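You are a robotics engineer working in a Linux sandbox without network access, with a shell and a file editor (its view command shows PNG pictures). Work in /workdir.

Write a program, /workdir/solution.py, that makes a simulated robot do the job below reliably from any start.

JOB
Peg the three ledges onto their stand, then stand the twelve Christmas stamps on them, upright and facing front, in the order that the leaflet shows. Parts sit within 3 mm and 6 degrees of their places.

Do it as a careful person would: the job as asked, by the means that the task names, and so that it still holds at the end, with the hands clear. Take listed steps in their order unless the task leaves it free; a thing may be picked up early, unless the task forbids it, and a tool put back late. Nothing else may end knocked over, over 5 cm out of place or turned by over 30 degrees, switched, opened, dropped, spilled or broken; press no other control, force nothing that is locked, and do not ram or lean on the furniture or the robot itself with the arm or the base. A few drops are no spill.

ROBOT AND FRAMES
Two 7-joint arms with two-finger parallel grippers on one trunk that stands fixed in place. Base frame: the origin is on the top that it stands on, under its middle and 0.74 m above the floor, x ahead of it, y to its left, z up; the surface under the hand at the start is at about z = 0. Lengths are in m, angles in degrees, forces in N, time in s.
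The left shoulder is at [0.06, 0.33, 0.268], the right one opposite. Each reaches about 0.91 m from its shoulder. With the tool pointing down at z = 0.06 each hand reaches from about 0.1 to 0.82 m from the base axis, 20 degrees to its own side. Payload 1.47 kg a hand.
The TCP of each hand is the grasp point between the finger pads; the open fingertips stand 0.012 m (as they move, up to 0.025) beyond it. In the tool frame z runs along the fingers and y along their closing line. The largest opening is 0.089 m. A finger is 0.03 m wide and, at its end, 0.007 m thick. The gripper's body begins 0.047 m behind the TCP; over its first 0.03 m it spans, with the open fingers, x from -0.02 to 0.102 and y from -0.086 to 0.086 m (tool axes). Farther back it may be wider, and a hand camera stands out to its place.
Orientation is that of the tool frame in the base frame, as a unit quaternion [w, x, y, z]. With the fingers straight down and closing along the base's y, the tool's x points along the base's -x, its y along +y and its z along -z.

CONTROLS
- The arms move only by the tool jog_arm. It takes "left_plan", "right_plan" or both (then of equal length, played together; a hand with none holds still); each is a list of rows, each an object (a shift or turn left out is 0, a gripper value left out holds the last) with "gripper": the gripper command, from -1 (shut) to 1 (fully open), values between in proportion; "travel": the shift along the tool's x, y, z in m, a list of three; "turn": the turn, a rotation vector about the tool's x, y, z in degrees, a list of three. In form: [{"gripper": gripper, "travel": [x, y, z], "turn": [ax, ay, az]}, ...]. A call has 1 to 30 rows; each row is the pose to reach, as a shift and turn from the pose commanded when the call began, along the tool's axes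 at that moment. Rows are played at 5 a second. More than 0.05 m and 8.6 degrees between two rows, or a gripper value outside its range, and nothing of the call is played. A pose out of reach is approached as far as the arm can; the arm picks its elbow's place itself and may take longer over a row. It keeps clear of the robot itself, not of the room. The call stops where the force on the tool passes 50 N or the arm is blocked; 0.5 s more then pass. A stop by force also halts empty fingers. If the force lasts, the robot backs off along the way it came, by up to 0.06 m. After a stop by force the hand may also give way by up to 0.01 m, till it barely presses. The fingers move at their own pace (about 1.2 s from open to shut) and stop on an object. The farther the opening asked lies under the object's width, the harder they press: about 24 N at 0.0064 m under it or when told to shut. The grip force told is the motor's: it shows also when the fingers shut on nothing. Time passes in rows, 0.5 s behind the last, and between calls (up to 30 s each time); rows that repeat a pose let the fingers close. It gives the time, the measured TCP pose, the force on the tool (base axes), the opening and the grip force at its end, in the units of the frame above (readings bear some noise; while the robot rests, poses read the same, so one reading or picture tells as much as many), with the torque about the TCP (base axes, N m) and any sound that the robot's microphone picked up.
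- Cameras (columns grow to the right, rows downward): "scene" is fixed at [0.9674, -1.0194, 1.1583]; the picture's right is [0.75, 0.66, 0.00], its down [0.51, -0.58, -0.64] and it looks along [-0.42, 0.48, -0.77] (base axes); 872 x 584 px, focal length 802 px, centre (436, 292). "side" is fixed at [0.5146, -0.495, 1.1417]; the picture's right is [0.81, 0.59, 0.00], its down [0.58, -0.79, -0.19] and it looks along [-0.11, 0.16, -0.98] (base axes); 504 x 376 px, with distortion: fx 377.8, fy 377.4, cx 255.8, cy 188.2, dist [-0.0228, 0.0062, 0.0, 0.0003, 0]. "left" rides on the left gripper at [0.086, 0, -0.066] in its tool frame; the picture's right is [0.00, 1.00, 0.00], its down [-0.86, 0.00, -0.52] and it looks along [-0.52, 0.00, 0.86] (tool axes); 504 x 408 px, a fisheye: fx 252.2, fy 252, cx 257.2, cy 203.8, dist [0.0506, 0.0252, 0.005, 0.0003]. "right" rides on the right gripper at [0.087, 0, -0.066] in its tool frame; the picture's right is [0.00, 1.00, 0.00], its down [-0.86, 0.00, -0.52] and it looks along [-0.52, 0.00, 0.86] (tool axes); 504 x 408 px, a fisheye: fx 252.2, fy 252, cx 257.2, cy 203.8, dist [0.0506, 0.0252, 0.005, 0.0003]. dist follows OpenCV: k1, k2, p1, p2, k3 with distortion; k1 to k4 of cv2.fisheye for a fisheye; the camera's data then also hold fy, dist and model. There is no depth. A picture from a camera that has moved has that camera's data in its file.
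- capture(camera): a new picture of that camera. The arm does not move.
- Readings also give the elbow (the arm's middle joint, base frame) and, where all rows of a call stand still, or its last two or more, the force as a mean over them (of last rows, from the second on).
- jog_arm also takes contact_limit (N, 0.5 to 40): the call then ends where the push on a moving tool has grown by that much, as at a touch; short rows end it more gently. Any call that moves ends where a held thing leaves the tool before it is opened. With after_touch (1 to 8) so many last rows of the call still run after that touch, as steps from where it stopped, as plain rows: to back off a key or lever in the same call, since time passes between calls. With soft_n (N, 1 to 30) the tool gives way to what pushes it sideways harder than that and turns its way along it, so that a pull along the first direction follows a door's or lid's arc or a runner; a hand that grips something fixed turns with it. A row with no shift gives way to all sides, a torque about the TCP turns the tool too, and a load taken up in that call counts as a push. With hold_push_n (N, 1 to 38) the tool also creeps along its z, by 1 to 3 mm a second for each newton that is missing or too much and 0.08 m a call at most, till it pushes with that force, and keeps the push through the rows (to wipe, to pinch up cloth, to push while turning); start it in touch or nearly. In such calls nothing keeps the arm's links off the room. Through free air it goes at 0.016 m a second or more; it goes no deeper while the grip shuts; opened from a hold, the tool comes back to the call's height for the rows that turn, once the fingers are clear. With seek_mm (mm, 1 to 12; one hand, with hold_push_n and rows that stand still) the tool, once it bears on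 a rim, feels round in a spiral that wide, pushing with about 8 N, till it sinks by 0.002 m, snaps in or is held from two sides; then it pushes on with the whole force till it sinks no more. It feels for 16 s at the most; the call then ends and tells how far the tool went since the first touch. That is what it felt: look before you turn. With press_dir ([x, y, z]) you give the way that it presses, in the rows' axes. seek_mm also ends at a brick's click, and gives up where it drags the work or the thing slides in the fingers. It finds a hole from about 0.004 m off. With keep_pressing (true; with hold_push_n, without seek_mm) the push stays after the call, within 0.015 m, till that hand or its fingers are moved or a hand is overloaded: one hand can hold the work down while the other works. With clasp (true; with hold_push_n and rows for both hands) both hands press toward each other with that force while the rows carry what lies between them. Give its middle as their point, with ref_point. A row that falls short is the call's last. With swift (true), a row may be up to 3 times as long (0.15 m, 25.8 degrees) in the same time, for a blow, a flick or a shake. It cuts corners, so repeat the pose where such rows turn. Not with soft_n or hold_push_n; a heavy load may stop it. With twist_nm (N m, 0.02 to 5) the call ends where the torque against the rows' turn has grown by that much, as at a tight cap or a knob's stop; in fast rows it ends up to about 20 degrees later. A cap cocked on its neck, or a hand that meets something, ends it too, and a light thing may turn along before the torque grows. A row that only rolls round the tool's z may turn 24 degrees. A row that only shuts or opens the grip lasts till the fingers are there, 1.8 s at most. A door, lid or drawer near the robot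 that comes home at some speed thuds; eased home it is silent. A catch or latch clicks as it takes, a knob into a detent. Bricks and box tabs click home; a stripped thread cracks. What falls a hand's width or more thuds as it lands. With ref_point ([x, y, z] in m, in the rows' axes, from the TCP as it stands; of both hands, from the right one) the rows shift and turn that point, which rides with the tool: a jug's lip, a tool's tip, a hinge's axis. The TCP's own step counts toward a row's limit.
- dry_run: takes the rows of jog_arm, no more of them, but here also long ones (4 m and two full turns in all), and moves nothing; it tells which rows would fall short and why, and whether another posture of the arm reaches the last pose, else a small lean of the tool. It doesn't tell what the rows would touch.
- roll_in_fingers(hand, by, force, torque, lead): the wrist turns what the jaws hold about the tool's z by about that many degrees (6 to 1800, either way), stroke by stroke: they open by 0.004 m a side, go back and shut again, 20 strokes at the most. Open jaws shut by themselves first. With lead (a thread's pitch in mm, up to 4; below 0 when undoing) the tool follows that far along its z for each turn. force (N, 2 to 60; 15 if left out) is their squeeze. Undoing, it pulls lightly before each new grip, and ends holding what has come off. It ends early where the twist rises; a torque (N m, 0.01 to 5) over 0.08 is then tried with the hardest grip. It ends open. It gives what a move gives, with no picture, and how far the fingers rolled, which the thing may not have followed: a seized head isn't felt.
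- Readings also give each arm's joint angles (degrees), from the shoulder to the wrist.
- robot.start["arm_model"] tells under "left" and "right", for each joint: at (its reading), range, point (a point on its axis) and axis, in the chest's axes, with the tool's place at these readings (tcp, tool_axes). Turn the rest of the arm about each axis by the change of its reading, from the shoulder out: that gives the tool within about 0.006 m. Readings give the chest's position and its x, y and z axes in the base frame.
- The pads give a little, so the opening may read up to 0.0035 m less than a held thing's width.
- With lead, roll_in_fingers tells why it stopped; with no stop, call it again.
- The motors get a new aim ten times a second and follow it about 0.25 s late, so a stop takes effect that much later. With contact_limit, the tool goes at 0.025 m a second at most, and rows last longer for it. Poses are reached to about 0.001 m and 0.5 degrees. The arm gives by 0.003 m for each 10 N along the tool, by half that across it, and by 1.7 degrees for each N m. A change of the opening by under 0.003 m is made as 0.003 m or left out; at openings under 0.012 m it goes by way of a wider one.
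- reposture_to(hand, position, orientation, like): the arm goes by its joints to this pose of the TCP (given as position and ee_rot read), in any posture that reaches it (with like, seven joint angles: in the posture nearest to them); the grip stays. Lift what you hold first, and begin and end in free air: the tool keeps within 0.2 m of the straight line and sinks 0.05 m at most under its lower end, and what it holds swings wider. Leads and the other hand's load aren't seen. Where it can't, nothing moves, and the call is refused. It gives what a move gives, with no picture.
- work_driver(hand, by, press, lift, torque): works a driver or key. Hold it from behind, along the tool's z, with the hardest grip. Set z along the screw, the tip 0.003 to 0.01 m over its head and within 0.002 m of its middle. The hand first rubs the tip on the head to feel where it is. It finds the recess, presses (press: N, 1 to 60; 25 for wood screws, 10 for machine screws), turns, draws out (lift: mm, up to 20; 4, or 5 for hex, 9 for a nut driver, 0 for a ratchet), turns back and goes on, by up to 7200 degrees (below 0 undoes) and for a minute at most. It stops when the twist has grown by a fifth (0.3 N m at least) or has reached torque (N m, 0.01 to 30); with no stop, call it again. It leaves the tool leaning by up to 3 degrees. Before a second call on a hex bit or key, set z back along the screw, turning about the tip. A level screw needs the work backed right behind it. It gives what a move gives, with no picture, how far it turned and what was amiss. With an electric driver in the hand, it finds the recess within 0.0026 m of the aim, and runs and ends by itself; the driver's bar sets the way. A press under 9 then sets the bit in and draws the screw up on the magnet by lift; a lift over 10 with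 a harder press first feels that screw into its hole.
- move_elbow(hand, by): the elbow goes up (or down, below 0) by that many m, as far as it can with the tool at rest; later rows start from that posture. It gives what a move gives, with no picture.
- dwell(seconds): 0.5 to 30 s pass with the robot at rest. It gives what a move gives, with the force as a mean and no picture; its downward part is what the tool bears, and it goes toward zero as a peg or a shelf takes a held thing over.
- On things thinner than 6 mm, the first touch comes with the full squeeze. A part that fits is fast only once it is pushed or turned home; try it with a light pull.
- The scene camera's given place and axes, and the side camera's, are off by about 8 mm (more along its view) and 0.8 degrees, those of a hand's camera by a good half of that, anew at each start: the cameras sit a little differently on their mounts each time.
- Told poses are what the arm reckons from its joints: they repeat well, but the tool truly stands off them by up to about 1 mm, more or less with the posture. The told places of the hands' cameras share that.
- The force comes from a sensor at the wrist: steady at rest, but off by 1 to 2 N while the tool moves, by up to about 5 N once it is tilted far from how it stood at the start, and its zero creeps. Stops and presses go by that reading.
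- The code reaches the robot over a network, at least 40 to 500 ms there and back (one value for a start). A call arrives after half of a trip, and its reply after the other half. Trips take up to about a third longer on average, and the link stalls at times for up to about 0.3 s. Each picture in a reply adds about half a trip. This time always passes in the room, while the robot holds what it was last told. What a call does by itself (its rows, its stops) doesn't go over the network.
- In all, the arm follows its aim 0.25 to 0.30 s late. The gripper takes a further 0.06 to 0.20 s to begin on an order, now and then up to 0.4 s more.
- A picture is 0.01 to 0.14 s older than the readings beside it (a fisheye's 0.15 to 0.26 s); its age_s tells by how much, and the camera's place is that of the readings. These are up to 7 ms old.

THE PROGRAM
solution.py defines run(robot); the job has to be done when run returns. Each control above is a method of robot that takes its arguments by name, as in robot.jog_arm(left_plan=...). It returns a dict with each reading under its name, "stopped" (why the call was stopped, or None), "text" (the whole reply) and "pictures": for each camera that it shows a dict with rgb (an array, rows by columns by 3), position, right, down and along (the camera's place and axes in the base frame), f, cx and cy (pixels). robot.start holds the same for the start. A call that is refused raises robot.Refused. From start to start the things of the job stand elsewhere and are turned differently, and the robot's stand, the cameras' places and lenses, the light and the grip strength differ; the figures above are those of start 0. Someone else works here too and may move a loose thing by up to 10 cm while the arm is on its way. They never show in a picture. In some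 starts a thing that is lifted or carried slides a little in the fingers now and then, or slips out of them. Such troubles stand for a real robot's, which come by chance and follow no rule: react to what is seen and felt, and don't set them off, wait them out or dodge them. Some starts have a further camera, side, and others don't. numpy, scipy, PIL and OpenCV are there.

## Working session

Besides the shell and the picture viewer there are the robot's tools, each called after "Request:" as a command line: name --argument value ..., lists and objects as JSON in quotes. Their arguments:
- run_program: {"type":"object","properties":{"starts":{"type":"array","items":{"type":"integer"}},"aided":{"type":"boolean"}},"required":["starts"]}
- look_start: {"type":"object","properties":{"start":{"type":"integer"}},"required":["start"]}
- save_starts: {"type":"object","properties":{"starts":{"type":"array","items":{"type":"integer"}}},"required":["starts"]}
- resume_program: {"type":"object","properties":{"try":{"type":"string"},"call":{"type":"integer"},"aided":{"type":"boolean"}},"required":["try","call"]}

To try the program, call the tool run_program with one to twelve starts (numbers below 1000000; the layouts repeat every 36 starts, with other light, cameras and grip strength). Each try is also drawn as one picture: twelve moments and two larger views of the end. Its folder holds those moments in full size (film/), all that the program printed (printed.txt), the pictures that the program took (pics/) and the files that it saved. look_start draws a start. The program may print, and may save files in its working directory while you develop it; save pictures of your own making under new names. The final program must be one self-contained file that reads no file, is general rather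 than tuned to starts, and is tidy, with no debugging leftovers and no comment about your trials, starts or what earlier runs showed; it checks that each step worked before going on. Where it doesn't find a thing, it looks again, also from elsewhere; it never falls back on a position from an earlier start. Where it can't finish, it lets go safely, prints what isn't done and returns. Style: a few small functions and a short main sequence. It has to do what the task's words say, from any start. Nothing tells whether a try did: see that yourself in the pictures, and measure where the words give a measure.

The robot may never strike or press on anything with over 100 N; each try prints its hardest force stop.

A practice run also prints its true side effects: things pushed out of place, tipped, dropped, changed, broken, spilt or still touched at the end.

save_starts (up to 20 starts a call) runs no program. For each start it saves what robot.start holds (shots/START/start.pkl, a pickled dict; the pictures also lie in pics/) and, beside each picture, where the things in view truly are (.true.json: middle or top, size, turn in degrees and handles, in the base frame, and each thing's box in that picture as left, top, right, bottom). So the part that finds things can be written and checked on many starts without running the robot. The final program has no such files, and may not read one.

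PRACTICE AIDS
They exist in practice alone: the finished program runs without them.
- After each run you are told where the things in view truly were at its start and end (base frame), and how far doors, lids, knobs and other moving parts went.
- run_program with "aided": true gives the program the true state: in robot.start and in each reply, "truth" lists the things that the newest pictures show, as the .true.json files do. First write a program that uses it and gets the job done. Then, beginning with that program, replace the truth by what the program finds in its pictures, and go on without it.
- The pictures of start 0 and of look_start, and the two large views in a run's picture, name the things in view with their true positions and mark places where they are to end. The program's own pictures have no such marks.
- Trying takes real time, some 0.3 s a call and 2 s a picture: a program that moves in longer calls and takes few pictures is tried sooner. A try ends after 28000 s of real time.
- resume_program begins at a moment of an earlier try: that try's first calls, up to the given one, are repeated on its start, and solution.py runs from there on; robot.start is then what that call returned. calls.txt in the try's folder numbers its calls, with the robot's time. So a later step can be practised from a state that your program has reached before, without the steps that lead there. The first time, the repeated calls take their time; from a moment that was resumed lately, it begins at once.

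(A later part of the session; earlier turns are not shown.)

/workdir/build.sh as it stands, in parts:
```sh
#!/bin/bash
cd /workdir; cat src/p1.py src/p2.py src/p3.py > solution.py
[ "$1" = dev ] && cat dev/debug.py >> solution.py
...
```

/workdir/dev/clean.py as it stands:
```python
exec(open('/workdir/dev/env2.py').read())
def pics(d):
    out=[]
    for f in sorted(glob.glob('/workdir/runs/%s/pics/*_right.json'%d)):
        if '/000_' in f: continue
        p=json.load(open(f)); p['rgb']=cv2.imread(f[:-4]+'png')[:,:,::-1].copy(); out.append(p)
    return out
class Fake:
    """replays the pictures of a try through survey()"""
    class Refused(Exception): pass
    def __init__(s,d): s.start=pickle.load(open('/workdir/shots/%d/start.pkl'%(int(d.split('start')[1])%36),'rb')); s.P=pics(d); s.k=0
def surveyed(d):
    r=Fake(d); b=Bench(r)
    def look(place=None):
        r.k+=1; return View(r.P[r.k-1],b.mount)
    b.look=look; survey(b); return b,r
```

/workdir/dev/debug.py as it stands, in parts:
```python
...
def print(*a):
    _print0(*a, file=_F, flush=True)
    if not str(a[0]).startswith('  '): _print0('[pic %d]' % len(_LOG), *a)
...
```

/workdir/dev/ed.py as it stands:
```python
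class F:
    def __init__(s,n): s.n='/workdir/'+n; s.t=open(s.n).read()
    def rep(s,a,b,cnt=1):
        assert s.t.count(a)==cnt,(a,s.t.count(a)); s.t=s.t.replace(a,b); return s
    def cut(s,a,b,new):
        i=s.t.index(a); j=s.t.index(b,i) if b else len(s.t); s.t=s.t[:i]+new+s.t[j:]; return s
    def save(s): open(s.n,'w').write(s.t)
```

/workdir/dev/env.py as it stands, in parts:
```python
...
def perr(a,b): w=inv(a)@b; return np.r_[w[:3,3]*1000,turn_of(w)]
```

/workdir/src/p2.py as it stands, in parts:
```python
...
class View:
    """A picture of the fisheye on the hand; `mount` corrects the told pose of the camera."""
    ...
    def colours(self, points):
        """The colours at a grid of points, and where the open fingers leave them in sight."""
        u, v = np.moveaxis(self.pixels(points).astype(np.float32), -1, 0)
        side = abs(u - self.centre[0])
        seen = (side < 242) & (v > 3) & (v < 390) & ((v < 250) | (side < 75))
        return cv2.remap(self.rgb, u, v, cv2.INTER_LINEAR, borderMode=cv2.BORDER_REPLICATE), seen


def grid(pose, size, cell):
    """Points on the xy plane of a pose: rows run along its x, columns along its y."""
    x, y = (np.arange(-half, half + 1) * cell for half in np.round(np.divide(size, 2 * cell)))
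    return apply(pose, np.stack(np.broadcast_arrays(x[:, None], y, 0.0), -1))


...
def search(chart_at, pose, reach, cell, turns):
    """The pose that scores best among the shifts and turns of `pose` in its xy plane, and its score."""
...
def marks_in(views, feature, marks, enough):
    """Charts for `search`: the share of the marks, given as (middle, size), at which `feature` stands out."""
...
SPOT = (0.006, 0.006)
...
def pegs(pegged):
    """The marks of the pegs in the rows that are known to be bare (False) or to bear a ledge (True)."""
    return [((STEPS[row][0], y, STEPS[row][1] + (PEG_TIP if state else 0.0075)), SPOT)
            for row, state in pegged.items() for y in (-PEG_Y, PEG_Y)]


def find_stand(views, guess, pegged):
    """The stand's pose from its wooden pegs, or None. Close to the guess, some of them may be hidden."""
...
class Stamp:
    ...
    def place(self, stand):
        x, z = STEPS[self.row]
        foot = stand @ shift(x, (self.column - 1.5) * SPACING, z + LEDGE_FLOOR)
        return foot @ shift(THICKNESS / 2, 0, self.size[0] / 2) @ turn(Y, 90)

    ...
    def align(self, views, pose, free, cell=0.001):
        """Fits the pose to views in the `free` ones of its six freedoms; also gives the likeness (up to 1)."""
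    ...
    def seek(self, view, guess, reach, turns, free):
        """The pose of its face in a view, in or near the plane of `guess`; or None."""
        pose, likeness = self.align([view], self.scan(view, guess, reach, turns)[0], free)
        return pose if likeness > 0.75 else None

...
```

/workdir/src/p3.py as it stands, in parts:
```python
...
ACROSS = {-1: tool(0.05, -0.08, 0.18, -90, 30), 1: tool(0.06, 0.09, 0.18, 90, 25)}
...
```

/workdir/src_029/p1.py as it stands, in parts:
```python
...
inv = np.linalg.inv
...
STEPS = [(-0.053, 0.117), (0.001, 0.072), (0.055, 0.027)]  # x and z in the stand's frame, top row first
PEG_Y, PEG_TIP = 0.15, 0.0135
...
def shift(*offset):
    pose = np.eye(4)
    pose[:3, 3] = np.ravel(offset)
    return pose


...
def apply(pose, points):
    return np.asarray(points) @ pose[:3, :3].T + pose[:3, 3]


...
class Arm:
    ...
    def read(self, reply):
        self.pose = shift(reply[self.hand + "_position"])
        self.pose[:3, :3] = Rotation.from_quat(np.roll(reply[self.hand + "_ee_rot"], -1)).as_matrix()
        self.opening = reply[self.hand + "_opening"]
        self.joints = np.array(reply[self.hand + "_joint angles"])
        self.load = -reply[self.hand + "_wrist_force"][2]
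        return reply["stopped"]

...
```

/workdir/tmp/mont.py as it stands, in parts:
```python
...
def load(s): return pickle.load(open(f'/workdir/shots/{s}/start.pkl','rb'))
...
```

Request:
run_program --starts '[72,73,74,75,76,77,78,79,80,81,82,83]'

```text
start 72: the program ran to its end; ended at 835 s after 446 calls; force stops 0; side effects: none; picture: runs/033_start72/film.png
truly, at the start (base frame, m): ledge stand middle [0.327, -0.315, 0.07], turned 90.0 degrees; stamp ledge middle [0.588, -0.319, 0.015], turned 90.0 degrees; stamp ledge middle [0.522, -0.315, 0.015], turned 90.0 degrees; stamp ledge middle [0.456, -0.311, 0.015], turned 90.0 degrees; sled stamp middle [0.363, -0.577, 0.023], turned 84.0 degrees; robin stamp middle [0.537, 0.033, 0.023], turned 91.0 degrees; drum stamp middle [0.45, -0.577, 0.023], turned 91.0 degrees; bow stamp middle [0.537, -0.663, 0.023], turned 96.0 degrees; cocoa stamp middle [0.45, -0.663, 0.023], turned 91.0 degrees; wool hat stamp middle [0.363, 0.033, 0.023], turned 92.0 degrees; pudding stamp middle [0.537, -0.577, 0.023], turned 96.0 degrees; skate stamp middle [0.537, -0.053, 0.023], turned 95.0 degrees; snowman stamp middle [0.45, 0.033, 0.023], turned 84.0 degrees; candy cane stamp middle [0.45, -0.053, 0.023], turned 96.0 degrees; cottage stamp middle [0.363, -0.663, 0.023], turned 91.0 degrees; lantern stamp middle [0.363, -0.053, 0.023], turned 90.0 degrees
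truly, at the end (base frame, m): ledge stand middle [0.338, -0.344, 0.07], turned 90.0 degrees; stamp ledge middle [0.339, -0.344, 0.08], turned 90.0 degrees; stamp ledge middle [0.393, -0.344, 0.035], turned 90.0 degrees; stamp ledge middle [0.285, -0.343, 0.125], turned 90.0 degrees; sled stamp middle [0.394, -0.45, 0.058], turned 90.0 degrees; robin stamp middle [0.394, -0.378, 0.06], turned 90.0 degrees; drum stamp middle [0.394, -0.307, 0.059], turned 90.0 degrees; bow stamp middle [0.394, -0.237, 0.06], turned 90.0 degrees; cocoa stamp middle [0.34, -0.45, 0.107], turned 90.0 degrees; wool hat stamp middle [0.34, -0.378, 0.107], turned 90.0 degrees; pudding stamp middle [0.34, -0.307, 0.106], turned 90.0 degrees; skate stamp middle [0.34, -0.236, 0.108], turned 90.0 degrees; snowman stamp middle [0.286, -0.449, 0.156], turned 90.0 degrees; candy cane stamp middle [0.286, -0.379, 0.155], turned 90.0 degrees; cottage stamp middle [0.286, -0.307, 0.154], turned 90.0 degrees; lantern stamp middle [0.287, -0.237, 0.156], turned 90.0 degrees

start 73: the program ran to its end; ended at 985 s after 576 calls; force stops 0; side effects: none; picture: runs/033_start73/film.png
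truly, at the start (base frame, m): ledge stand middle [0.277, -0.315, 0.07], turned 90.0 degrees; stamp ledge middle [0.538, -0.319, 0.015], turned 90.0 degrees; stamp ledge middle [0.472, -0.315, 0.015], turned 90.0 degrees; stamp ledge middle [0.406, -0.311, 0.015], turned 90.0 degrees; sled stamp middle [0.313, -0.577, 0.023], turned 84.0 degrees; robin stamp middle [0.487, 0.033, 0.023], turned 91.0 degrees; drum stamp middle [0.4, -0.577, 0.023], turned 91.0 degrees; bow stamp middle [0.487, -0.663, 0.023], turned 96.0 degrees; cocoa stamp middle [0.4, -0.663, 0.023], turned 91.0 degrees; wool hat stamp middle [0.313, 0.033, 0.023], turned 92.0 degrees; pudding stamp middle [0.487, -0.577, 0.023], turned 96.0 degrees; skate stamp middle [0.487, -0.053, 0.023], turned 95.0 degrees; snowman stamp middle [0.4, 0.033, 0.023], turned 84.0 degrees; candy cane stamp middle [0.4, -0.053, 0.023], turned 96.0 degrees; cottage stamp middle [0.313, -0.663, 0.023], turned 91.0 degrees; lantern stamp middle [0.313, -0.053, 0.023], turned 90.0 degrees
truly, at the end (base frame, m): ledge stand middle [0.277, -0.315, 0.07], turned 90.0 degrees; stamp ledge middle [0.224, -0.314, 0.125], turned 90.0 degrees; stamp ledge middle [0.278, -0.314, 0.08], turned 90.0 degrees; stamp ledge middle [0.332, -0.314, 0.035], turned 90.0 degrees; sled stamp middle [0.333, -0.421, 0.058], turned 90.0 degrees; robin stamp middle [0.332, -0.351, 0.06], turned 90.0 degrees; drum stamp middle [0.334, -0.279, 0.059], turned 90.0 degrees; bow stamp middle [0.334, -0.209, 0.06], turned 90.0 degrees; cocoa stamp middle [0.28, -0.421, 0.107], turned 90.0 degrees; wool hat stamp middle [0.28, -0.35, 0.107], turned 90.0 degrees; pudding stamp middle [0.28, -0.279, 0.106], turned 90.0 degrees; skate stamp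 middle [0.281, -0.208, 0.108], turned 90.0 degrees; snowman stamp middle [0.226, -0.421, 0.156], turned 90.0 degrees; candy cane stamp middle [0.225, -0.35, 0.155], turned 90.0 degrees; cottage stamp middle [0.226, -0.279, 0.154], turned 90.0 degrees; lantern stamp middle [0.226, -0.208, 0.156], turned 90.0 degrees
peg_ledge 2: the ledge has moved
peg_ledge 0: it does not go down into its place
stand_stamp stamp 2 of row 2: stopped in row 1 (right hand): the held thing left the tool; the commanded pose is now the measured one

start 74: the program ran to its end; ended at 794 s after 444 calls; force stops 0; side effects: none; picture: runs/033_start74/film.png
truly, at the start (base frame, m): ledge stand middle [0.327, -0.265, 0.07], turned 90.0 degrees; stamp ledge middle [0.588, -0.269, 0.015], turned 90.0 degrees; stamp ledge middle [0.522, -0.265, 0.015], turned 90.0 degrees; stamp ledge middle [0.456, -0.261, 0.015], turned 90.0 degrees; sled stamp middle [0.363, -0.527, 0.023], turned 84.0 degrees; robin stamp middle [0.537, 0.083, 0.023], turned 91.0 degrees; drum stamp middle [0.45, -0.527, 0.023], turned 91.0 degrees; bow stamp middle [0.537, -0.613, 0.023], turned 96.0 degrees; cocoa stamp middle [0.45, -0.613, 0.023], turned 91.0 degrees; wool hat stamp middle [0.363, 0.083, 0.023], turned 92.0 degrees; pudding stamp middle [0.537, -0.527, 0.023], turned 96.0 degrees; skate stamp middle [0.537, -0.003, 0.023], turned 95.0 degrees; snowman stamp middle [0.45, 0.083, 0.023], turned 84.0 degrees; candy cane stamp middle [0.45, -0.003, 0.023], turned 96.0 degrees; cottage stamp middle [0.363, -0.613, 0.023], turned 91.0 degrees; lantern stamp middle [0.363, -0.003, 0.023], turned 90.0 degrees
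truly, at the end (base frame, m): ledge stand middle [0.327, -0.265, 0.07], turned 90.0 degrees; stamp ledge middle [0.274, -0.265, 0.125], turned 90.0 degrees; stamp ledge middle [0.328, -0.265, 0.08], turned 90.0 degrees; stamp ledge middle [0.382, -0.266, 0.035], turned 90.0 degrees; sled stamp middle [0.383, -0.371, 0.058], turned 90.0 degrees; robin stamp middle [0.383, -0.3, 0.06], turned 90.0 degrees; drum stamp middle [0.383, -0.229, 0.059], turned 90.0 degrees; bow stamp middle [0.383, -0.158, 0.06], turned 90.0 degrees; cocoa stamp middle [0.329, -0.371, 0.107], turned 90.0 degrees; wool hat stamp middle [0.329, -0.3, 0.107], turned 90.0 degrees; pudding stamp middle [0.329, -0.229, 0.106], turned 90.0 degrees; skate stamp middle [0.329, -0.158, 0.108], turned 90.0 degrees; snowman stamp middle [0.275, -0.371, 0.156], turned 90.0 degrees; candy cane stamp middle [0.275, -0.3, 0.155], turned 90.0 degrees; cottage stamp middle [0.275, -0.229, 0.154], turned 90.0 degrees; lantern stamp middle [0.276, -0.158, 0.156], turned 90.0 degrees
stand_stamp stamp 2 of row 1: it has moved

start 75: the program ran to its end; ended at 852 s after 404 calls; force stops 0; side effects: none; picture: runs/033_start75/film.png
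truly, at the start (base frame, m): ledge stand middle [0.277, -0.315, 0.07], turned 90.0 degrees; stamp ledge middle [0.538, -0.319, 0.015], turned 90.0 degrees; stamp ledge middle [0.472, -0.315, 0.015], turned 90.0 degrees; stamp ledge middle [0.406, -0.311, 0.015], turned 90.0 degrees; sled stamp middle [0.313, -0.577, 0.023], turned 84.0 degrees; robin stamp middle [0.487, 0.033, 0.023], turned 91.0 degrees; drum stamp middle [0.4, -0.577, 0.023], turned 91.0 degrees; bow stamp middle [0.487, -0.663, 0.023], turned 96.0 degrees; cocoa stamp middle [0.4, -0.663, 0.023], turned 91.0 degrees; wool hat stamp middle [0.313, 0.033, 0.023], turned 92.0 degrees; pudding stamp middle [0.487, -0.577, 0.023], turned 96.0 degrees; skate stamp middle [0.487, -0.053, 0.023], turned 95.0 degrees; snowman stamp middle [0.4, 0.033, 0.023], turned 84.0 degrees; candy cane stamp middle [0.4, -0.053, 0.023], turned 96.0 degrees; cottage stamp middle [0.313, -0.663, 0.023], turned 91.0 degrees; lantern stamp middle [0.313, -0.053, 0.023], turned 90.0 degrees
truly, at the end (base frame, m): ledge stand middle [0.277, -0.315, 0.07], turned 90.0 degrees; stamp ledge middle [0.224, -0.315, 0.125], turned 90.0 degrees; stamp ledge middle [0.278, -0.315, 0.08], turned 90.0 degrees; stamp ledge middle [0.332, -0.315, 0.035], turned 90.0 degrees; sled stamp middle [0.333, -0.422, 0.058], turned 90.0 degrees; robin stamp middle [0.334, -0.35, 0.06], turned 90.0 degrees; drum stamp middle [0.334, -0.28, 0.059], turned 90.0 degrees; bow stamp middle [0.333, -0.208, 0.06], turned 90.0 degrees; cocoa stamp middle [0.279, -0.421, 0.107], turned 90.0 degrees; wool hat stamp middle [0.279, -0.351, 0.107], turned 89.0 degrees; pudding stamp middle [0.279, -0.279, 0.106], turned 90.0 degrees; skate stamp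 middle [0.279, -0.209, 0.108], turned 90.0 degrees; snowman stamp middle [0.226, -0.422, 0.156], turned 90.0 degrees; candy cane stamp middle [0.226, -0.35, 0.155], turned 90.0 degrees; cottage stamp middle [0.225, -0.279, 0.154], turned 90.0 degrees; lantern stamp middle [0.225, -0.208, 0.156], turned 90.0 degrees

start 76: the program ran to its end; ended at 898 s after 484 calls; force stops 0; side effects: none; picture: runs/033_start76/film.png
truly, at the start (base frame, m): ledge stand middle [0.283, -0.303, 0.07], turned 90.0 degrees; stamp ledge middle [0.545, -0.306, 0.015], turned 90.0 degrees; stamp ledge middle [0.478, -0.302, 0.015], turned 90.0 degrees; stamp ledge middle [0.412, -0.299, 0.015], turned 90.0 degrees; sled stamp middle [0.321, -0.565, 0.023], turned 85.0 degrees; robin stamp middle [0.492, 0.046, 0.023], turned 91.0 degrees; drum stamp middle [0.408, -0.565, 0.023], turned 91.0 degrees; bow stamp middle [0.495, -0.65, 0.023], turned 96.0 degrees; cocoa stamp middle [0.408, -0.651, 0.023], turned 91.0 degrees; wool hat stamp middle [0.318, 0.045, 0.023], turned 92.0 degrees; pudding stamp middle [0.495, -0.564, 0.023], turned 96.0 degrees; skate stamp middle [0.492, -0.04, 0.023], turned 95.0 degrees; snowman stamp middle [0.405, 0.045, 0.023], turned 84.0 degrees; candy cane stamp middle [0.405, -0.041, 0.023], turned 96.0 degrees; cottage stamp middle [0.321, -0.651, 0.023], turned 92.0 degrees; lantern stamp middle [0.318, -0.041, 0.023], turned 90.0 degrees
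truly, at the end (base frame, m): ledge stand middle [0.284, -0.303, 0.07], turned 90.0 degrees; stamp ledge middle [0.231, -0.303, 0.125], turned 90.0 degrees; stamp ledge middle [0.285, -0.303, 0.08], turned 90.0 degrees; stamp ledge middle [0.339, -0.303, 0.035], turned 90.0 degrees; sled stamp middle [0.341, -0.41, 0.058], turned 90.0 degrees; robin stamp middle [0.34, -0.338, 0.06], turned 90.0 degrees; drum stamp middle [0.34, -0.268, 0.059], turned 91.0 degrees; bow stamp middle [0.339, -0.197, 0.06], turned 90.0 degrees; cocoa stamp middle [0.286, -0.409, 0.107], turned 90.0 degrees; wool hat stamp middle [0.286, -0.339, 0.107], turned 90.0 degrees; pudding stamp middle [0.286, -0.268, 0.106], turned 90.0 degrees; skate stamp middle [0.286, -0.197, 0.108], turned 91.0 degrees; snowman stamp middle [0.232, -0.409, 0.156], turned 90.0 degrees; candy cane stamp middle [0.232, -0.338, 0.155], turned 90.0 degrees; cottage stamp middle [0.232, -0.267, 0.154], turned 90.0 degrees; lantern stamp middle [0.231, -0.197, 0.156], turned 90.0 degrees
stand_stamp stamp 3 of row 1: stopped in row 4 (right hand): the held thing left the tool; the commanded pose is now the measured one
stand_stamp stamp 2 of row 2: it has moved

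start 77: the program ran to its end; ended at 719 s after 407 calls; force stops 0; side effects: none; picture: runs/033_start77/film.png
truly, at the start (base frame, m): ledge stand middle [0.277, -0.315, 0.07], turned 90.0 degrees; stamp ledge middle [0.538, -0.319, 0.015], turned 90.0 degrees; stamp ledge middle [0.472, -0.315, 0.015], turned 90.0 degrees; stamp ledge middle [0.406, -0.311, 0.015], turned 90.0 degrees; sled stamp middle [0.313, -0.577, 0.023], turned 84.0 degrees; robin stamp middle [0.487, 0.033, 0.023], turned 91.0 degrees; drum stamp middle [0.4, -0.577, 0.023], turned 91.0 degrees; bow stamp middle [0.487, -0.663, 0.023], turned 96.0 degrees; cocoa stamp middle [0.4, -0.663, 0.023], turned 91.0 degrees; wool hat stamp middle [0.313, 0.033, 0.023], turned 92.0 degrees; pudding stamp middle [0.487, -0.577, 0.023], turned 96.0 degrees; skate stamp middle [0.487, -0.053, 0.023], turned 95.0 degrees; snowman stamp middle [0.4, 0.033, 0.023], turned 84.0 degrees; candy cane stamp middle [0.4, -0.053, 0.023], turned 96.0 degrees; cottage stamp middle [0.313, -0.663, 0.023], turned 91.0 degrees; lantern stamp middle [0.313, -0.053, 0.023], turned 90.0 degrees
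truly, at the end (base frame, m): ledge stand middle [0.277, -0.315, 0.07], turned 90.0 degrees; stamp ledge middle [0.224, -0.315, 0.125], turned 90.0 degrees; stamp ledge middle [0.278, -0.316, 0.08], turned 90.0 degrees; stamp ledge middle [0.332, -0.316, 0.035], turned 90.0 degrees; sled stamp middle [0.331, -0.423, 0.058], turned 89.0 degrees; robin stamp middle [0.333, -0.352, 0.06], turned 90.0 degrees; drum stamp middle [0.333, -0.281, 0.059], turned 89.0 degrees; bow stamp middle [0.333, -0.209, 0.06], turned 90.0 degrees; cocoa stamp middle [0.277, -0.422, 0.107], turned 90.0 degrees; wool hat stamp middle [0.278, -0.351, 0.107], turned 90.0 degrees; pudding stamp middle [0.278, -0.28, 0.106], turned 89.0 degrees; skate stamp middle [0.279, -0.21, 0.108], turned 89.0 degrees; snowman stamp middle [0.224, -0.422, 0.156], turned 90.0 degrees; candy cane stamp middle [0.224, -0.351, 0.155], turned 90.0 degrees; cottage stamp middle [0.224, -0.28, 0.154], turned 89.0 degrees; lantern stamp middle [0.225, -0.209, 0.156], turned 90.0 degrees

start 78: the program ran to its end; ended at 847 s after 439 calls; force stops 0; side effects: none; picture: runs/033_start78/film.png
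truly, at the start (base frame, m): ledge stand middle [0.33, -0.27, 0.07], turned 90.0 degrees; stamp ledge middle [0.591, -0.274, 0.015], turned 90.0 degrees; stamp ledge middle [0.525, -0.27, 0.015], turned 90.0 degrees; stamp ledge middle [0.459, -0.266, 0.015], turned 90.0 degrees; sled stamp middle [0.367, -0.532, 0.023], turned 85.0 degrees; robin stamp middle [0.539, 0.078, 0.023], turned 91.0 degrees; drum stamp middle [0.454, -0.532, 0.023], turned 91.0 degrees; bow stamp middle [0.542, -0.618, 0.023], turned 96.0 degrees; cocoa stamp middle [0.455, -0.618, 0.023], turned 91.0 degrees; wool hat stamp middle [0.365, 0.078, 0.023], turned 92.0 degrees; pudding stamp middle [0.541, -0.532, 0.023], turned 96.0 degrees; skate stamp middle [0.54, -0.008, 0.023], turned 95.0 degrees; snowman stamp middle [0.452, 0.078, 0.023], turned 84.0 degrees; candy cane stamp middle [0.453, -0.008, 0.023], turned 96.0 degrees; cottage stamp middle [0.368, -0.618, 0.023], turned 92.0 degrees; lantern stamp middle [0.366, -0.008, 0.023], turned 90.0 degrees
truly, at the end (base frame, m): ledge stand middle [0.33, -0.27, 0.07], turned 90.0 degrees; stamp ledge middle [0.277, -0.27, 0.125], turned 90.0 degrees; stamp ledge middle [0.332, -0.27, 0.08], turned 90.0 degrees; stamp ledge middle [0.386, -0.27, 0.035], turned 90.0 degrees; sled stamp middle [0.388, -0.377, 0.058], turned 90.0 degrees; robin stamp middle [0.387, -0.305, 0.06], turned 90.0 degrees; drum stamp middle [0.386, -0.234, 0.059], turned 91.0 degrees; bow stamp middle [0.386, -0.164, 0.06], turned 90.0 degrees; cocoa stamp middle [0.334, -0.377, 0.107], turned 90.0 degrees; wool hat stamp middle [0.333, -0.306, 0.107], turned 90.0 degrees; pudding stamp middle [0.332, -0.235, 0.106], turned 91.0 degrees; skate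 stamp middle [0.332, -0.164, 0.108], turned 90.0 degrees; snowman stamp middle [0.28, -0.377, 0.156], turned 90.0 degrees; candy cane stamp middle [0.279, -0.306, 0.155], turned 90.0 degrees; cottage stamp middle [0.278, -0.235, 0.154], turned 91.0 degrees; lantern stamp middle [0.278, -0.164, 0.156], turned 90.0 degrees
stand_stamp stamp 4 of row 1: it has moved

start 79: the program ran to its end; ended at 833 s after 438 calls; force stops 0; side effects: none; picture: runs/033_start79/film.png
truly, at the start (base frame, m): ledge stand middle [0.281, -0.297, 0.07], turned 90.0 degrees; stamp ledge middle [0.542, -0.299, 0.015], turned 90.0 degrees; stamp ledge middle [0.476, -0.295, 0.015], turned 90.0 degrees; stamp ledge middle [0.41, -0.292, 0.015], turned 90.0 degrees; sled stamp middle [0.319, -0.559, 0.023], turned 85.0 degrees; robin stamp middle [0.488, 0.053, 0.023], turned 91.0 degrees; drum stamp middle [0.406, -0.558, 0.023], turned 91.0 degrees; bow stamp middle [0.494, -0.643, 0.023], turned 97.0 degrees; cocoa stamp middle [0.407, -0.644, 0.023], turned 92.0 degrees; wool hat stamp middle [0.314, 0.051, 0.023], turned 93.0 degrees; pudding stamp middle [0.493, -0.557, 0.023], turned 96.0 degrees; skate stamp middle [0.489, -0.033, 0.023], turned 95.0 degrees; snowman stamp middle [0.401, 0.052, 0.023], turned 84.0 degrees; candy cane stamp middle [0.402, -0.034, 0.023], turned 96.0 degrees; cottage stamp middle [0.32, -0.645, 0.023], turned 92.0 degrees; lantern stamp middle [0.315, -0.035, 0.023], turned 91.0 degrees
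truly, at the end (base frame, m): ledge stand middle [0.281, -0.297, 0.07], turned 90.0 degrees; stamp ledge middle [0.229, -0.297, 0.125], turned 90.0 degrees; stamp ledge middle [0.282, -0.297, 0.08], turned 90.0 degrees; stamp ledge middle [0.336, -0.297, 0.035], turned 90.0 degrees; sled stamp middle [0.337, -0.403, 0.058], turned 90.0 degrees; robin stamp middle [0.337, -0.332, 0.06], turned 90.0 degrees; drum stamp middle [0.337, -0.261, 0.059], turned 90.0 degrees; bow stamp middle [0.337, -0.19, 0.06], turned 90.0 degrees; cocoa stamp middle [0.284, -0.403, 0.107], turned 90.0 degrees; wool hat stamp middle [0.283, -0.332, 0.107], turned 90.0 degrees; pudding stamp middle [0.283, -0.261, 0.106], turned 90.0 degrees; skate stamp middle [0.283, -0.19, 0.108], turned 90.0 degrees; snowman stamp middle [0.23, -0.403, 0.156], turned 90.0 degrees; candy cane stamp middle [0.23, -0.333, 0.155], turned 90.0 degrees; cottage stamp middle [0.229, -0.261, 0.154], turned 90.0 degrees; lantern stamp middle [0.229, -0.19, 0.156], turned 90.0 degrees
stand_stamp stamp 4 of row 3: it has moved

start 80: the program ran to its end; ended at 778 s after 433 calls; force stops 0; side effects: none; picture: runs/033_start80/film.png
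truly, at the start (base frame, m): ledge stand middle [0.277, -0.315, 0.07], turned 90.0 degrees; stamp ledge middle [0.538, -0.319, 0.015], turned 90.0 degrees; stamp ledge middle [0.472, -0.315, 0.015], turned 90.0 degrees; stamp ledge middle [0.406, -0.311, 0.015], turned 90.0 degrees; sled stamp middle [0.313, -0.577, 0.023], turned 84.0 degrees; robin stamp middle [0.487, 0.033, 0.023], turned 91.0 degrees; drum stamp middle [0.4, -0.577, 0.023], turned 91.0 degrees; bow stamp middle [0.487, -0.663, 0.023], turned 96.0 degrees; cocoa stamp middle [0.4, -0.663, 0.023], turned 91.0 degrees; wool hat stamp middle [0.313, 0.033, 0.023], turned 92.0 degrees; pudding stamp middle [0.487, -0.577, 0.023], turned 96.0 degrees; skate stamp middle [0.487, -0.053, 0.023], turned 95.0 degrees; snowman stamp middle [0.4, 0.033, 0.023], turned 84.0 degrees; candy cane stamp middle [0.4, -0.053, 0.023], turned 96.0 degrees; cottage stamp middle [0.313, -0.663, 0.023], turned 91.0 degrees; lantern stamp middle [0.313, -0.053, 0.023], turned 90.0 degrees
truly, at the end (base frame, m): ledge stand middle [0.277, -0.315, 0.07], turned 90.0 degrees; stamp ledge middle [0.224, -0.315, 0.125], turned 90.0 degrees; stamp ledge middle [0.278, -0.315, 0.08], turned 90.0 degrees; stamp ledge middle [0.331, -0.315, 0.035], turned 90.0 degrees; sled stamp middle [0.332, -0.421, 0.058], turned 90.0 degrees; robin stamp middle [0.333, -0.35, 0.06], turned 90.0 degrees; drum stamp middle [0.333, -0.279, 0.059], turned 90.0 degrees; bow stamp middle [0.333, -0.208, 0.06], turned 90.0 degrees; cocoa stamp middle [0.279, -0.421, 0.107], turned 90.0 degrees; wool hat stamp middle [0.279, -0.35, 0.107], turned 90.0 degrees; pudding stamp middle [0.278, -0.279, 0.106], turned 90.0 degrees; skate stamp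 middle [0.279, -0.208, 0.108], turned 90.0 degrees; snowman stamp middle [0.225, -0.421, 0.156], turned 90.0 degrees; candy cane stamp middle [0.225, -0.35, 0.155], turned 90.0 degrees; cottage stamp middle [0.224, -0.279, 0.154], turned 90.0 degrees; lantern stamp middle [0.225, -0.208, 0.156], turned 90.0 degrees
peg_ledge 1: the ledge has moved
peg_ledge 1: stopped in row 1 (right hand): the held thing left the tool; the commanded pose is now the measured one

start 81: the program ran to its end; ended at 771 s after 433 calls; force stops 0; side effects: none; picture: runs/033_start81/film.png
truly, at the start (base frame, m): ledge stand middle [0.327, -0.265, 0.07], turned 90.0 degrees; stamp ledge middle [0.588, -0.269, 0.015], turned 90.0 degrees; stamp ledge middle [0.522, -0.265, 0.015], turned 90.0 degrees; stamp ledge middle [0.456, -0.261, 0.015], turned 90.0 degrees; sled stamp middle [0.363, -0.527, 0.023], turned 84.0 degrees; robin stamp middle [0.537, 0.083, 0.023], turned 91.0 degrees; drum stamp middle [0.45, -0.527, 0.023], turned 91.0 degrees; bow stamp middle [0.537, -0.613, 0.023], turned 96.0 degrees; cocoa stamp middle [0.45, -0.613, 0.023], turned 91.0 degrees; wool hat stamp middle [0.363, 0.083, 0.023], turned 92.0 degrees; pudding stamp middle [0.537, -0.527, 0.023], turned 96.0 degrees; skate stamp middle [0.537, -0.003, 0.023], turned 95.0 degrees; snowman stamp middle [0.45, 0.083, 0.023], turned 84.0 degrees; candy cane stamp middle [0.45, -0.003, 0.023], turned 96.0 degrees; cottage stamp middle [0.363, -0.613, 0.023], turned 91.0 degrees; lantern stamp middle [0.363, -0.003, 0.023], turned 90.0 degrees
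truly, at the end (base frame, m): ledge stand middle [0.327, -0.265, 0.07], turned 90.0 degrees; stamp ledge middle [0.274, -0.266, 0.125], turned 90.0 degrees; stamp ledge middle [0.328, -0.266, 0.08], turned 90.0 degrees; stamp ledge middle [0.383, -0.266, 0.035], turned 90.0 degrees; sled stamp middle [0.382, -0.37, 0.058], turned 90.0 degrees; robin stamp middle [0.381, -0.3, 0.06], turned 90.0 degrees; drum stamp middle [0.381, -0.229, 0.059], turned 90.0 degrees; bow stamp middle [0.382, -0.159, 0.06], turned 89.0 degrees; cocoa stamp middle [0.327, -0.371, 0.107], turned 90.0 degrees; wool hat stamp middle [0.327, -0.3, 0.107], turned 90.0 degrees; pudding stamp middle [0.328, -0.229, 0.106], turned 90.0 degrees; skate stamp middle [0.328, -0.158, 0.108], turned 90.0 degrees; snowman stamp middle [0.273, -0.371, 0.156], turned 90.0 degrees; candy cane stamp middle [0.273, -0.299, 0.155], turned 90.0 degrees; cottage stamp middle [0.274, -0.23, 0.154], turned 90.0 degrees; lantern stamp middle [0.274, -0.157, 0.156], turned 90.0 degrees
peg_ledge 2: the ledge has moved

start 82: the program ran to its end; ended at 872 s after 435 calls; force stops 0; side effects: none; picture: runs/033_start82/film.png
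truly, at the start (base frame, m): ledge stand middle [0.277, -0.315, 0.07], turned 90.0 degrees; stamp ledge middle [0.538, -0.319, 0.015], turned 90.0 degrees; stamp ledge middle [0.472, -0.315, 0.015], turned 90.0 degrees; stamp ledge middle [0.406, -0.311, 0.015], turned 90.0 degrees; sled stamp middle [0.313, -0.577, 0.023], turned 84.0 degrees; robin stamp middle [0.487, 0.033, 0.023], turned 91.0 degrees; drum stamp middle [0.4, -0.577, 0.023], turned 91.0 degrees; bow stamp middle [0.487, -0.663, 0.023], turned 96.0 degrees; cocoa stamp middle [0.4, -0.663, 0.023], turned 91.0 degrees; wool hat stamp middle [0.313, 0.033, 0.023], turned 92.0 degrees; pudding stamp middle [0.487, -0.577, 0.023], turned 96.0 degrees; skate stamp middle [0.487, -0.053, 0.023], turned 95.0 degrees; snowman stamp middle [0.4, 0.033, 0.023], turned 84.0 degrees; candy cane stamp middle [0.4, -0.053, 0.023], turned 96.0 degrees; cottage stamp middle [0.313, -0.663, 0.023], turned 91.0 degrees; lantern stamp middle [0.313, -0.053, 0.023], turned 90.0 degrees
truly, at the end (base frame, m): ledge stand middle [0.277, -0.315, 0.07], turned 90.0 degrees; stamp ledge middle [0.225, -0.314, 0.125], turned 90.0 degrees; stamp ledge middle [0.278, -0.315, 0.08], turned 90.0 degrees; stamp ledge middle [0.332, -0.315, 0.035], turned 90.0 degrees; sled stamp middle [0.333, -0.419, 0.058], turned 90.0 degrees; robin stamp middle [0.333, -0.349, 0.06], turned 90.0 degrees; drum stamp middle [0.333, -0.278, 0.059], turned 90.0 degrees; bow stamp middle [0.334, -0.207, 0.06], turned 90.0 degrees; cocoa stamp middle [0.28, -0.419, 0.107], turned 90.0 degrees; wool hat stamp middle [0.28, -0.349, 0.107], turned 90.0 degrees; pudding stamp middle [0.28, -0.277, 0.106], turned 90.0 degrees; skate stamp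 middle [0.279, -0.207, 0.108], turned 90.0 degrees; snowman stamp middle [0.226, -0.42, 0.156], turned 90.0 degrees; candy cane stamp middle [0.226, -0.349, 0.155], turned 90.0 degrees; cottage stamp middle [0.226, -0.277, 0.154], turned 90.0 degrees; lantern stamp middle [0.226, -0.207, 0.156], turned 90.0 degrees
peg_ledge 0: the ledge has moved

start 83: the program ran to its end; ended at 694 s after 404 calls; force stops 0; side effects: none; picture: runs/033_start83/film.png
truly, at the start (base frame, m): ledge stand middle [0.327, -0.265, 0.07], turned 90.0 degrees; stamp ledge middle [0.588, -0.269, 0.015], turned 90.0 degrees; stamp ledge middle [0.522, -0.265, 0.015], turned 90.0 degrees; stamp ledge middle [0.456, -0.261, 0.015], turned 90.0 degrees; sled stamp middle [0.363, -0.527, 0.023], turned 84.0 degrees; robin stamp middle [0.537, 0.083, 0.023], turned 91.0 degrees; drum stamp middle [0.45, -0.527, 0.023], turned 91.0 degrees; bow stamp middle [0.537, -0.613, 0.023], turned 96.0 degrees; cocoa stamp middle [0.45, -0.613, 0.023], turned 91.0 degrees; wool hat stamp middle [0.363, 0.083, 0.023], turned 92.0 degrees; pudding stamp middle [0.537, -0.527, 0.023], turned 96.0 degrees; skate stamp middle [0.537, -0.003, 0.023], turned 95.0 degrees; snowman stamp middle [0.45, 0.083, 0.023], turned 84.0 degrees; candy cane stamp middle [0.45, -0.003, 0.023], turned 96.0 degrees; cottage stamp middle [0.363, -0.613, 0.023], turned 91.0 degrees; lantern stamp middle [0.363, -0.003, 0.023], turned 90.0 degrees
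truly, at the end (base frame, m): ledge stand middle [0.327, -0.265, 0.07], turned 90.0 degrees; stamp ledge middle [0.274, -0.266, 0.125], turned 90.0 degrees; stamp ledge middle [0.328, -0.266, 0.08], turned 90.0 degrees; stamp ledge middle [0.382, -0.266, 0.035], turned 90.0 degrees; sled stamp middle [0.382, -0.373, 0.058], turned 90.0 degrees; robin stamp middle [0.382, -0.302, 0.06], turned 90.0 degrees; drum stamp middle [0.382, -0.231, 0.059], turned 90.0 degrees; bow stamp middle [0.383, -0.16, 0.06], turned 90.0 degrees; cocoa stamp middle [0.328, -0.373, 0.107], turned 89.0 degrees; wool hat stamp middle [0.328, -0.301, 0.107], turned 90.0 degrees; pudding stamp middle [0.329, -0.23, 0.106], turned 90.0 degrees; skate stamp middle [0.329, -0.16, 0.108], turned 90.0 degrees; snowman stamp middle [0.273, -0.372, 0.156], turned 90.0 degrees; candy cane stamp middle [0.274, -0.301, 0.155], turned 90.0 degrees; cottage stamp middle [0.274, -0.23, 0.154], turned 90.0 degrees; lantern stamp middle [0.275, -0.16, 0.156], turned 90.0 degrees
```

```bash
cd /workdir && rm -rf src_033; cp -r src src_033; ls runs/033_start82 runs/033_start82/pics | head -16 | tr '\n' ' '; cat > dev/t17.py <<'E'
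exec(open('/workdir/dev/clean.py').read())
cv2.setNumThreads(1)
# mean true stamp error (x by row top..bottom, y) in mm, and the true stand
TR={'033_start82':((2,1.75,1.25,1.8),(.277,-.315)),'033_start73':((1.75,2.25,1.25,.4),(.277,-.315)),'033_start81':((-.5,-.5,-.5,.7),(.327,-.265)),'033_start77':((.25,0,.5,-.9),(.277,-.315)),
'033_start83':((0,.5,.25,-1.1),(.327,-.265)),'030_start65':((2.75,2,2,.4),(.327,-.265)),'033_start75':((1.5,1,1.5,0),(.277,-.315)),'029_start48':((-.25,0,.25,-.1),(.277,-.315)),'030_start66':((1,1.25,1.5,-.8),(.327,-.265)),'030_start62':((1.25,1.25,1.25,.5),(.327,-.265))}
for d in list(TR)[int(sys.argv[1])::2]:
    b,r=surveyed(d); S=shift(*TR[d][1],0); V=[View(p,b.mount) for p in r.P]; pg=dict.fromkeys(range(3),True)
    def at(v,place): return np.linalg.norm(v.told[:3,3]-apply(S@place,(0.087,0,-0.066)))<0.012
    ac=[[v for v in V if at(v,ACROSS[s])][-1] for s in (1,-1)]; Sa=find_stand(ac,b.stand,pg); Sf=find_stand([V[-1]],Sa,pg)
    e=np.array([(inv(Sf)@s.align([V[-1]],s.seek(V[-1],s.place(Sf),0.006,[0],(1,2)),(1,2),0.0006)[0]-inv(Sf)@s.place(Sf))[:2,3]*1000 for s in b.stamps])
    print(d,'across',perr(S,Sa)[[0,1,5]],'front',perr(S,Sf)[[0,1,5]],'seen',np.r_[e[:,0].reshape(3,4).mean(1),e[:,1].mean()],'true',TR[d][0],flush=True)
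    pickle.dump((b.mount,Sa,b.stamps and [(s.row,s.column,s.size,s.pose) for s in b.stamps]),open('/workdir/tmp/%s.pkl'%d,'wb'))
E
(OMP_NUM_THREADS=1 timeout 570 python dev/t17.py 0 > /tmp/s1.txt 2>&1 & OMP_NUM_THREADS=1 timeout 570 python dev/t17.py 1 > /tmp/s2.txt 2>&1; wait); cat /tmp/s1.txt /tmp/s2.txt
```

```text
runs/033_start82: calls.txt film film.png pics printed.txt solution.py  runs/033_start82/pics: 000_left.json 000_left.png 000_right.json 000_right.png 000_scene.json 000_scene.png 000_side.json 033_start82 across [ 1.41  1.38 -0.  ] front [ 1.71 -0.12 -0.2 ] seen [1.12 0.34 0.   1.39] true (2, 1.75, 1.25, 1.8)
033_start81 across [-0.11  0.51 -0.1 ] front [1.69 2.01 0.3 ] seen [-1.38  0.18  0.06  0.18] true (-0.5, -0.5, -0.5, 0.7)
033_start83 across [ 0.09 -1.2  -0.3 ] front [ 1.6   0.29 -0.2 ] seen [ 0.62 -0.07  0.01 -1.22] true (0, 0.5, 0.25, -1.1)
033_start75 across [ 1.26  0.25 -0.  ] front [ 2.46 -0.05 -0.  ] seen [-0.07 -0.43 -0.3  -0.19] true (1.5, 1, 1.5, 0)
030_start66 across [ 0.99 -0.19  0.2 ] front [2.79 1.62 0.4 ] seen [-0.54 -0.11 -0.02 -0.87] true (1, 1.25, 1.5, -0.8)
033_start73 across [ 1.13 -0.03 -0.1 ] front [ 0.82 -1.54 -0.3 ] seen [ 0.23 -0.22  0.08  0.35] true (1.75, 2.25, 1.25, 0.4)
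033_start77 across [-0.15 -0.98 -0.4 ] front [ 1.06  0.51 -0.  ] seen [-0.08 -0.   -0.05 -0.95] true (0.25, 0, 0.5, -0.9)
030_start65 across [1.41 0.5  0.1 ] front [1.71 0.8  0.1 ] seen [-0.1  -0.41 -0.41 -0.11] true (2.75, 2, 2, 0.4)
029_start48 across [-0.32 -0.32 -0.1 ] front [ 1.78 -0.32 -0.1 ] seen [ 0.5  -0.31 -0.17  0.  ] true (-0.25, 0, 0.25, -0.1)
030_start62 across [ 1.09  0.27 -0.  ] front [ 1.99  0.27 -0.  ] seen [-0.84 -0.   -0.37  0.64] true (1.25, 1.25, 1.25, 0.5)
```

```bash
cd /workdir && sed -i 's/s.seek(V\[-1\],s.place(Sf),0.006,\[0\],(1,2))/s.align([V[-1]],s.place(Sf),(1,2))[0]/; s/e\[:,1\].mean()\],/e[:,1].mean()],"sd",e.std(0),/' dev/t17.py && (OMP_NUM_THREADS=1 timeout 570 python dev/t17.py 0 > /tmp/s1.txt 2>&1 & OMP_NUM_THREADS=1 timeout 570 python dev/t17.py 1 > /tmp/s2.txt 2>&1; wait); cat /tmp/s1.txt /tmp/s2.txt | sed 's/across.*seen//'
```

```text
033_start82  [2.26 0.9  0.   1.54] sd [1.   0.49] true (2, 1.75, 1.25, 1.8)
033_start81  [-1.38 -0.95 -1.51  0.08] sd [0.71 0.73] true (-0.5, -0.5, -0.5, 0.7)
033_start83  [ 0.62 -0.07 -0.94 -1.3 ] sd [0.86 0.53] true (0, 0.5, 0.25, -1.1)
033_start75  [ 4.48  1.29  0.69 -0.29] sd [1.83 1.05] true (1.5, 1, 1.5, 0)
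030_start66  [ 3.09  0.48 -0.02 -1.22] sd [1.58 1.11] true (1, 1.25, 1.5, -0.8)
033_start73  [2.42 1.45 0.38 0.18] sd [1.24 0.77] true (1.75, 2.25, 1.25, 0.4)
033_start77  [-0.08 -0.58 -0.37 -1.1 ] sd [0.86 0.45] true (0.25, 0, 0.5, -0.9)
030_start65  [ 4.24  1.83  0.88 -0.08] sd [1.49 0.94] true (2.75, 2, 2, 0.4)
029_start48  [ 1.54  0.22 -0.47 -0.29] sd [1.07 0.71] true (-0.25, 0, 0.25, -0.1)
030_start62  [2.5  0.53 0.26 0.31] sd [1.33 0.46] true (1.25, 1.25, 1.25, 0.5)
```

```bash
cd /workdir && cat > dev/t18.py <<'E'
exec(open('/workdir/dev/t17.py').read().split('for d in list(TR)')[0])
np.set_printoptions(precision=1)
for d in TR:
    M=pickle.load(open('/workdir/tmp/%s.pkl'%d,'rb'))[0]; S=shift(*TR[d][1],0); V=[View(p,M) for p in pics(d)]
    def at(v,place): return np.linalg.norm(v.told[:3,3]-apply(S@place,(0.087,0,-0.066)))<0.012
    for which,state in ((0,False),(-1,True)):
        out=[]
        for s in (1,-1):
            v=[v for v in V if at(v,ACROSS[s])][which]
            out.append([perr(S,search(marks_in([v],warmth,[pegs({r:state})[s>0]],1),S,0.005,0.0002,[0])[0])[:2] for r in range(3)])
        o=np.array(out); print(d[-2:],'ledge' if state else 'bare ','x',o[0,:,0],o[1,:,0],'y',o[0,:,1],o[1,:,1],'mean',o.mean((0,1)),*(('true %.1f %.1f'%(np.mean(TR[d][0][:3]),TR[d][0][3]),) if state else ()))
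E
python dev/t18.py
```

```text
82 bare  x [5.  2.  0.4] [4.8 1.8 0.2] y [-0.6  0.2  0.8] [1.  0.4 0.2] mean [2.4 0.3]
82 ledge x [2.8 2.  0.6] [2.4 2.  0. ] y [ 1.8 -0.4 -0.4] [2.  1.2 1.2] mean [1.6 0.9] true 1.7 1.8
73 bare  x [1.2 1.6 0.4] [4.  1.6 0.8] y [-1.  -1.  -0.8] [-0.2 -1.2 -1. ] mean [ 1.6 -0.9]
73 ledge x [3.2 1.8 0.6] [1.6 1.2 0.2] y [ 0.  -0.4 -0.6] [0.4 0.4 0. ] mean [ 1.4 -0. ] true 1.8 0.4
81 bare  x [ 3.8  0.4 -0.8] [ 2.8  0.4 -0.2] y [0.2 0.6 0.8] [2.2 1.2 1. ] mean [1.1 1. ]
81 ledge x [ 1.   0.6 -0.6] [ 0.6 -0.2 -0.8] y [-0.2 -0.2 -0.4] [1.4 1.2 1.2] mean [0.1 0.5] true -0.5 0.7
77 bare  x [ 4.2  0.6 -0.6] [ 2.8  0.2 -1. ] y [-0.8 -0.2  0. ] [1.  0.4 0.2] mean [1.  0.1]
77 ledge x [ 1.8  1.2 -1.6] [ 0.   0.  -1.4] y [-0.6 -1.2 -1.4] [ 0.8  0.6 -1.6] mean [ 0.  -0.6] true 0.2 -0.9
83 bare  x [ 3.8  1.  -0.2] [ 3.   0.8 -0.2] y [-0.6 -0.2  0. ] [1.4 0.6 0.4] mean [1.4 0.3]
83 ledge x [ 1.2  1.4 -1.2] [ 0.  -1.2 -0.8] y [-0.4 -1.6 -1. ] [ 0.6  0.4 -1.6] mean [-0.1 -0.6] true 0.2 -1.1
65 bare  x [4.4 1.4 0.8] [4.4 1.8 0.8] y [0.2 0.8 1. ] [1.4 0.6 0.2] mean [2.3 0.7]
65 ledge x [2.4 1.  1.4] [2.2 1.8 0.6] y [ 0.2 -0.2  0.2] [1.  0.6 1.4] mean [1.6 0.5] true 2.2 0.4
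75 bare  x [1.  0.6 0.2] [3.4 1.2 0.6] y [-0.2  0.  -0.2] [ 0.8  0.  -0.4] mean [1.2 0. ]
75 ledge x [2.4 1.  0.8] [2.  2.  0.4] y [-0.2  0.   0. ] [0.4 0.8 0. ] mean [1.4 0.2] true 1.3 0.0
48 bare  x [ 3.2  0.2 -0.8] [ 2.  -0.4 -1. ] y [-1.2 -0.8 -0.8] [ 1.  -0.2 -1. ] mean [ 0.5 -0.5]
48 ledge x [ 0.6  0.2 -0.6] [-0.2  0.2 -1.6] y [-0.6 -1.2 -2. ] [ 1.   1.  -0.4] mean [-0.2 -0.4] true 0.0 -0.1
66 bare  x [4.8 1.4 0.2] [3.6 1.4 0.6] y [0.2 0.6 0.8] [1.6 1.  0.6] mean [2.  0.8]
66 ledge x [ 1.8  0.8 -0.4] [2.4 1.6 0.2] y [-0.2  0.   0.4] [ 0.6 -0.6 -1. ] mean [ 1.1 -0.1] true 1.2 -0.8
62 bare  x [ 4.6  1.2 -0.2] [ 4.   1.  -0.2] y [-0.4  0.2  0.4] [1.6 0.6 0.2] mean [1.7 0.4]
62 ledge x [ 1.6  1.2 -1.2] [ 1.6  1.2 -1.2] y [-1.8 -0.8 -1.2] [0.6 0.2 1. ] mean [ 0.5 -0.3] true 1.2 0.5
```

```bash
cd /workdir && cat > /tmp/e.py <<'E'
exec(open('/workdir/dev/ed.py').read())
F('src/p2.py').rep('''    """The marks of the pegs in the rows that are known to be bare (False) or to bear a ledge (True)."""
    return [((STEPS[row][0], y, STEPS[row][1] + (PEG_TIP if state else 0.0075)), SPOT)''','''    """Marks amid what shows of the pegs, in the rows that are known to be bare (False) or to bear a ledge (True)."""
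    return [((STEPS[row][0], y, STEPS[row][1] + (0.011 if state else 0.0075)), SPOT)''').save()
E
python /tmp/e.py; cat > /tmp/t.py <<'E'
exec(open('/workdir/dev/t17.py').read().split('for d in list(TR)')[0])
_s=search; sc=[]
def search(*a):
    r=_s(*a); sc.append(r[1]); return r
for d in TR:
    M=pickle.load(open('/workdir/tmp/%s.pkl'%d,'rb'))[0]; S=shift(*TR[d][1],0); V=[View(p,M) for p in pics(d)]; pg=dict.fromkeys(range(3),True)
    def at(v,place): return np.linalg.norm(v.told[:3,3]-apply(S@place,(0.087,0,-0.066)))<0.012
    ac={s:[v for v in V if at(v,ACROSS[s])][-1] for s in (1,-1)}; Sa=find_stand(ac.values(),S,pg); a=sc[-1]; Sf=find_stand([V[-1]],Sa,pg)
    def tip(view,peg):
        red=view.colours(grid(peg,(0.024,0.024),0.001))[0][...,0]; off=np.hypot(*np.mgrid[-12:13,-12:13]); return np.percentile(red[(off>9)&(off<12)],90)/np.median(red[off<3])
    print(d[-2:],perr(S,Sa)[[0,1,5]],'%.2f'%a,perr(Sa,Sf)[[0,1,5]],'%.2f'%sc[-1],np.array([max(tip(v,Sa@shift(x,s*PEG_Y,z+PEG_TIP)) for s,v in ac.items()) for x,z in STEPS]))
E
python /tmp/t.py
```

```text
82 [ 0.6  1.5 -0.1] 0.80 [-2.4 -1.8  0. ] 0.91 [0.52 0.42 0.49]
73 [ 0.6 -0.  -0.1] 0.81 [-2.4 -1.8 -0.3] 0.89 [0.41 0.43 0.48]
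81 [-0.6  0.3 -0.1] 0.80 [-0.3  1.5  0.3] 0.88 [0.37 0.41 0.43]
77 [-0.6 -0.9 -0.3] 0.80 [-2.1  1.2  0.3] 0.88 [0.39 0.4  0.46]
83 [-0.59  0.   -0.2 ] 0.80 [-1.5 -0.6 -0. ] 0.90 [0.35 0.45 0.47]
65 [0.6 0.6 0.1] 0.80 [-1.8 -0.3 -0.2] 0.90 [0.37 0.4  0.49]
75 [0.6 0.  0. ] 0.79 [-0.6 -0.6  0. ] 0.86 [0.38 0.44 0.51]
48 [-1.2 -0.3 -0.1] 0.78 [ 0.3 -0.   0. ] 0.86 [0.38 0.41 0.52]
66 [0.3 0.  0.2] 0.78 [-0.6  0.9  0. ] 0.91 [0.39 0.44 0.52]
62 [0.3 0.3 0. ] 0.78 [-1.2 -0.3  0. ] 0.89 [0.41 0.46 0.44]
```

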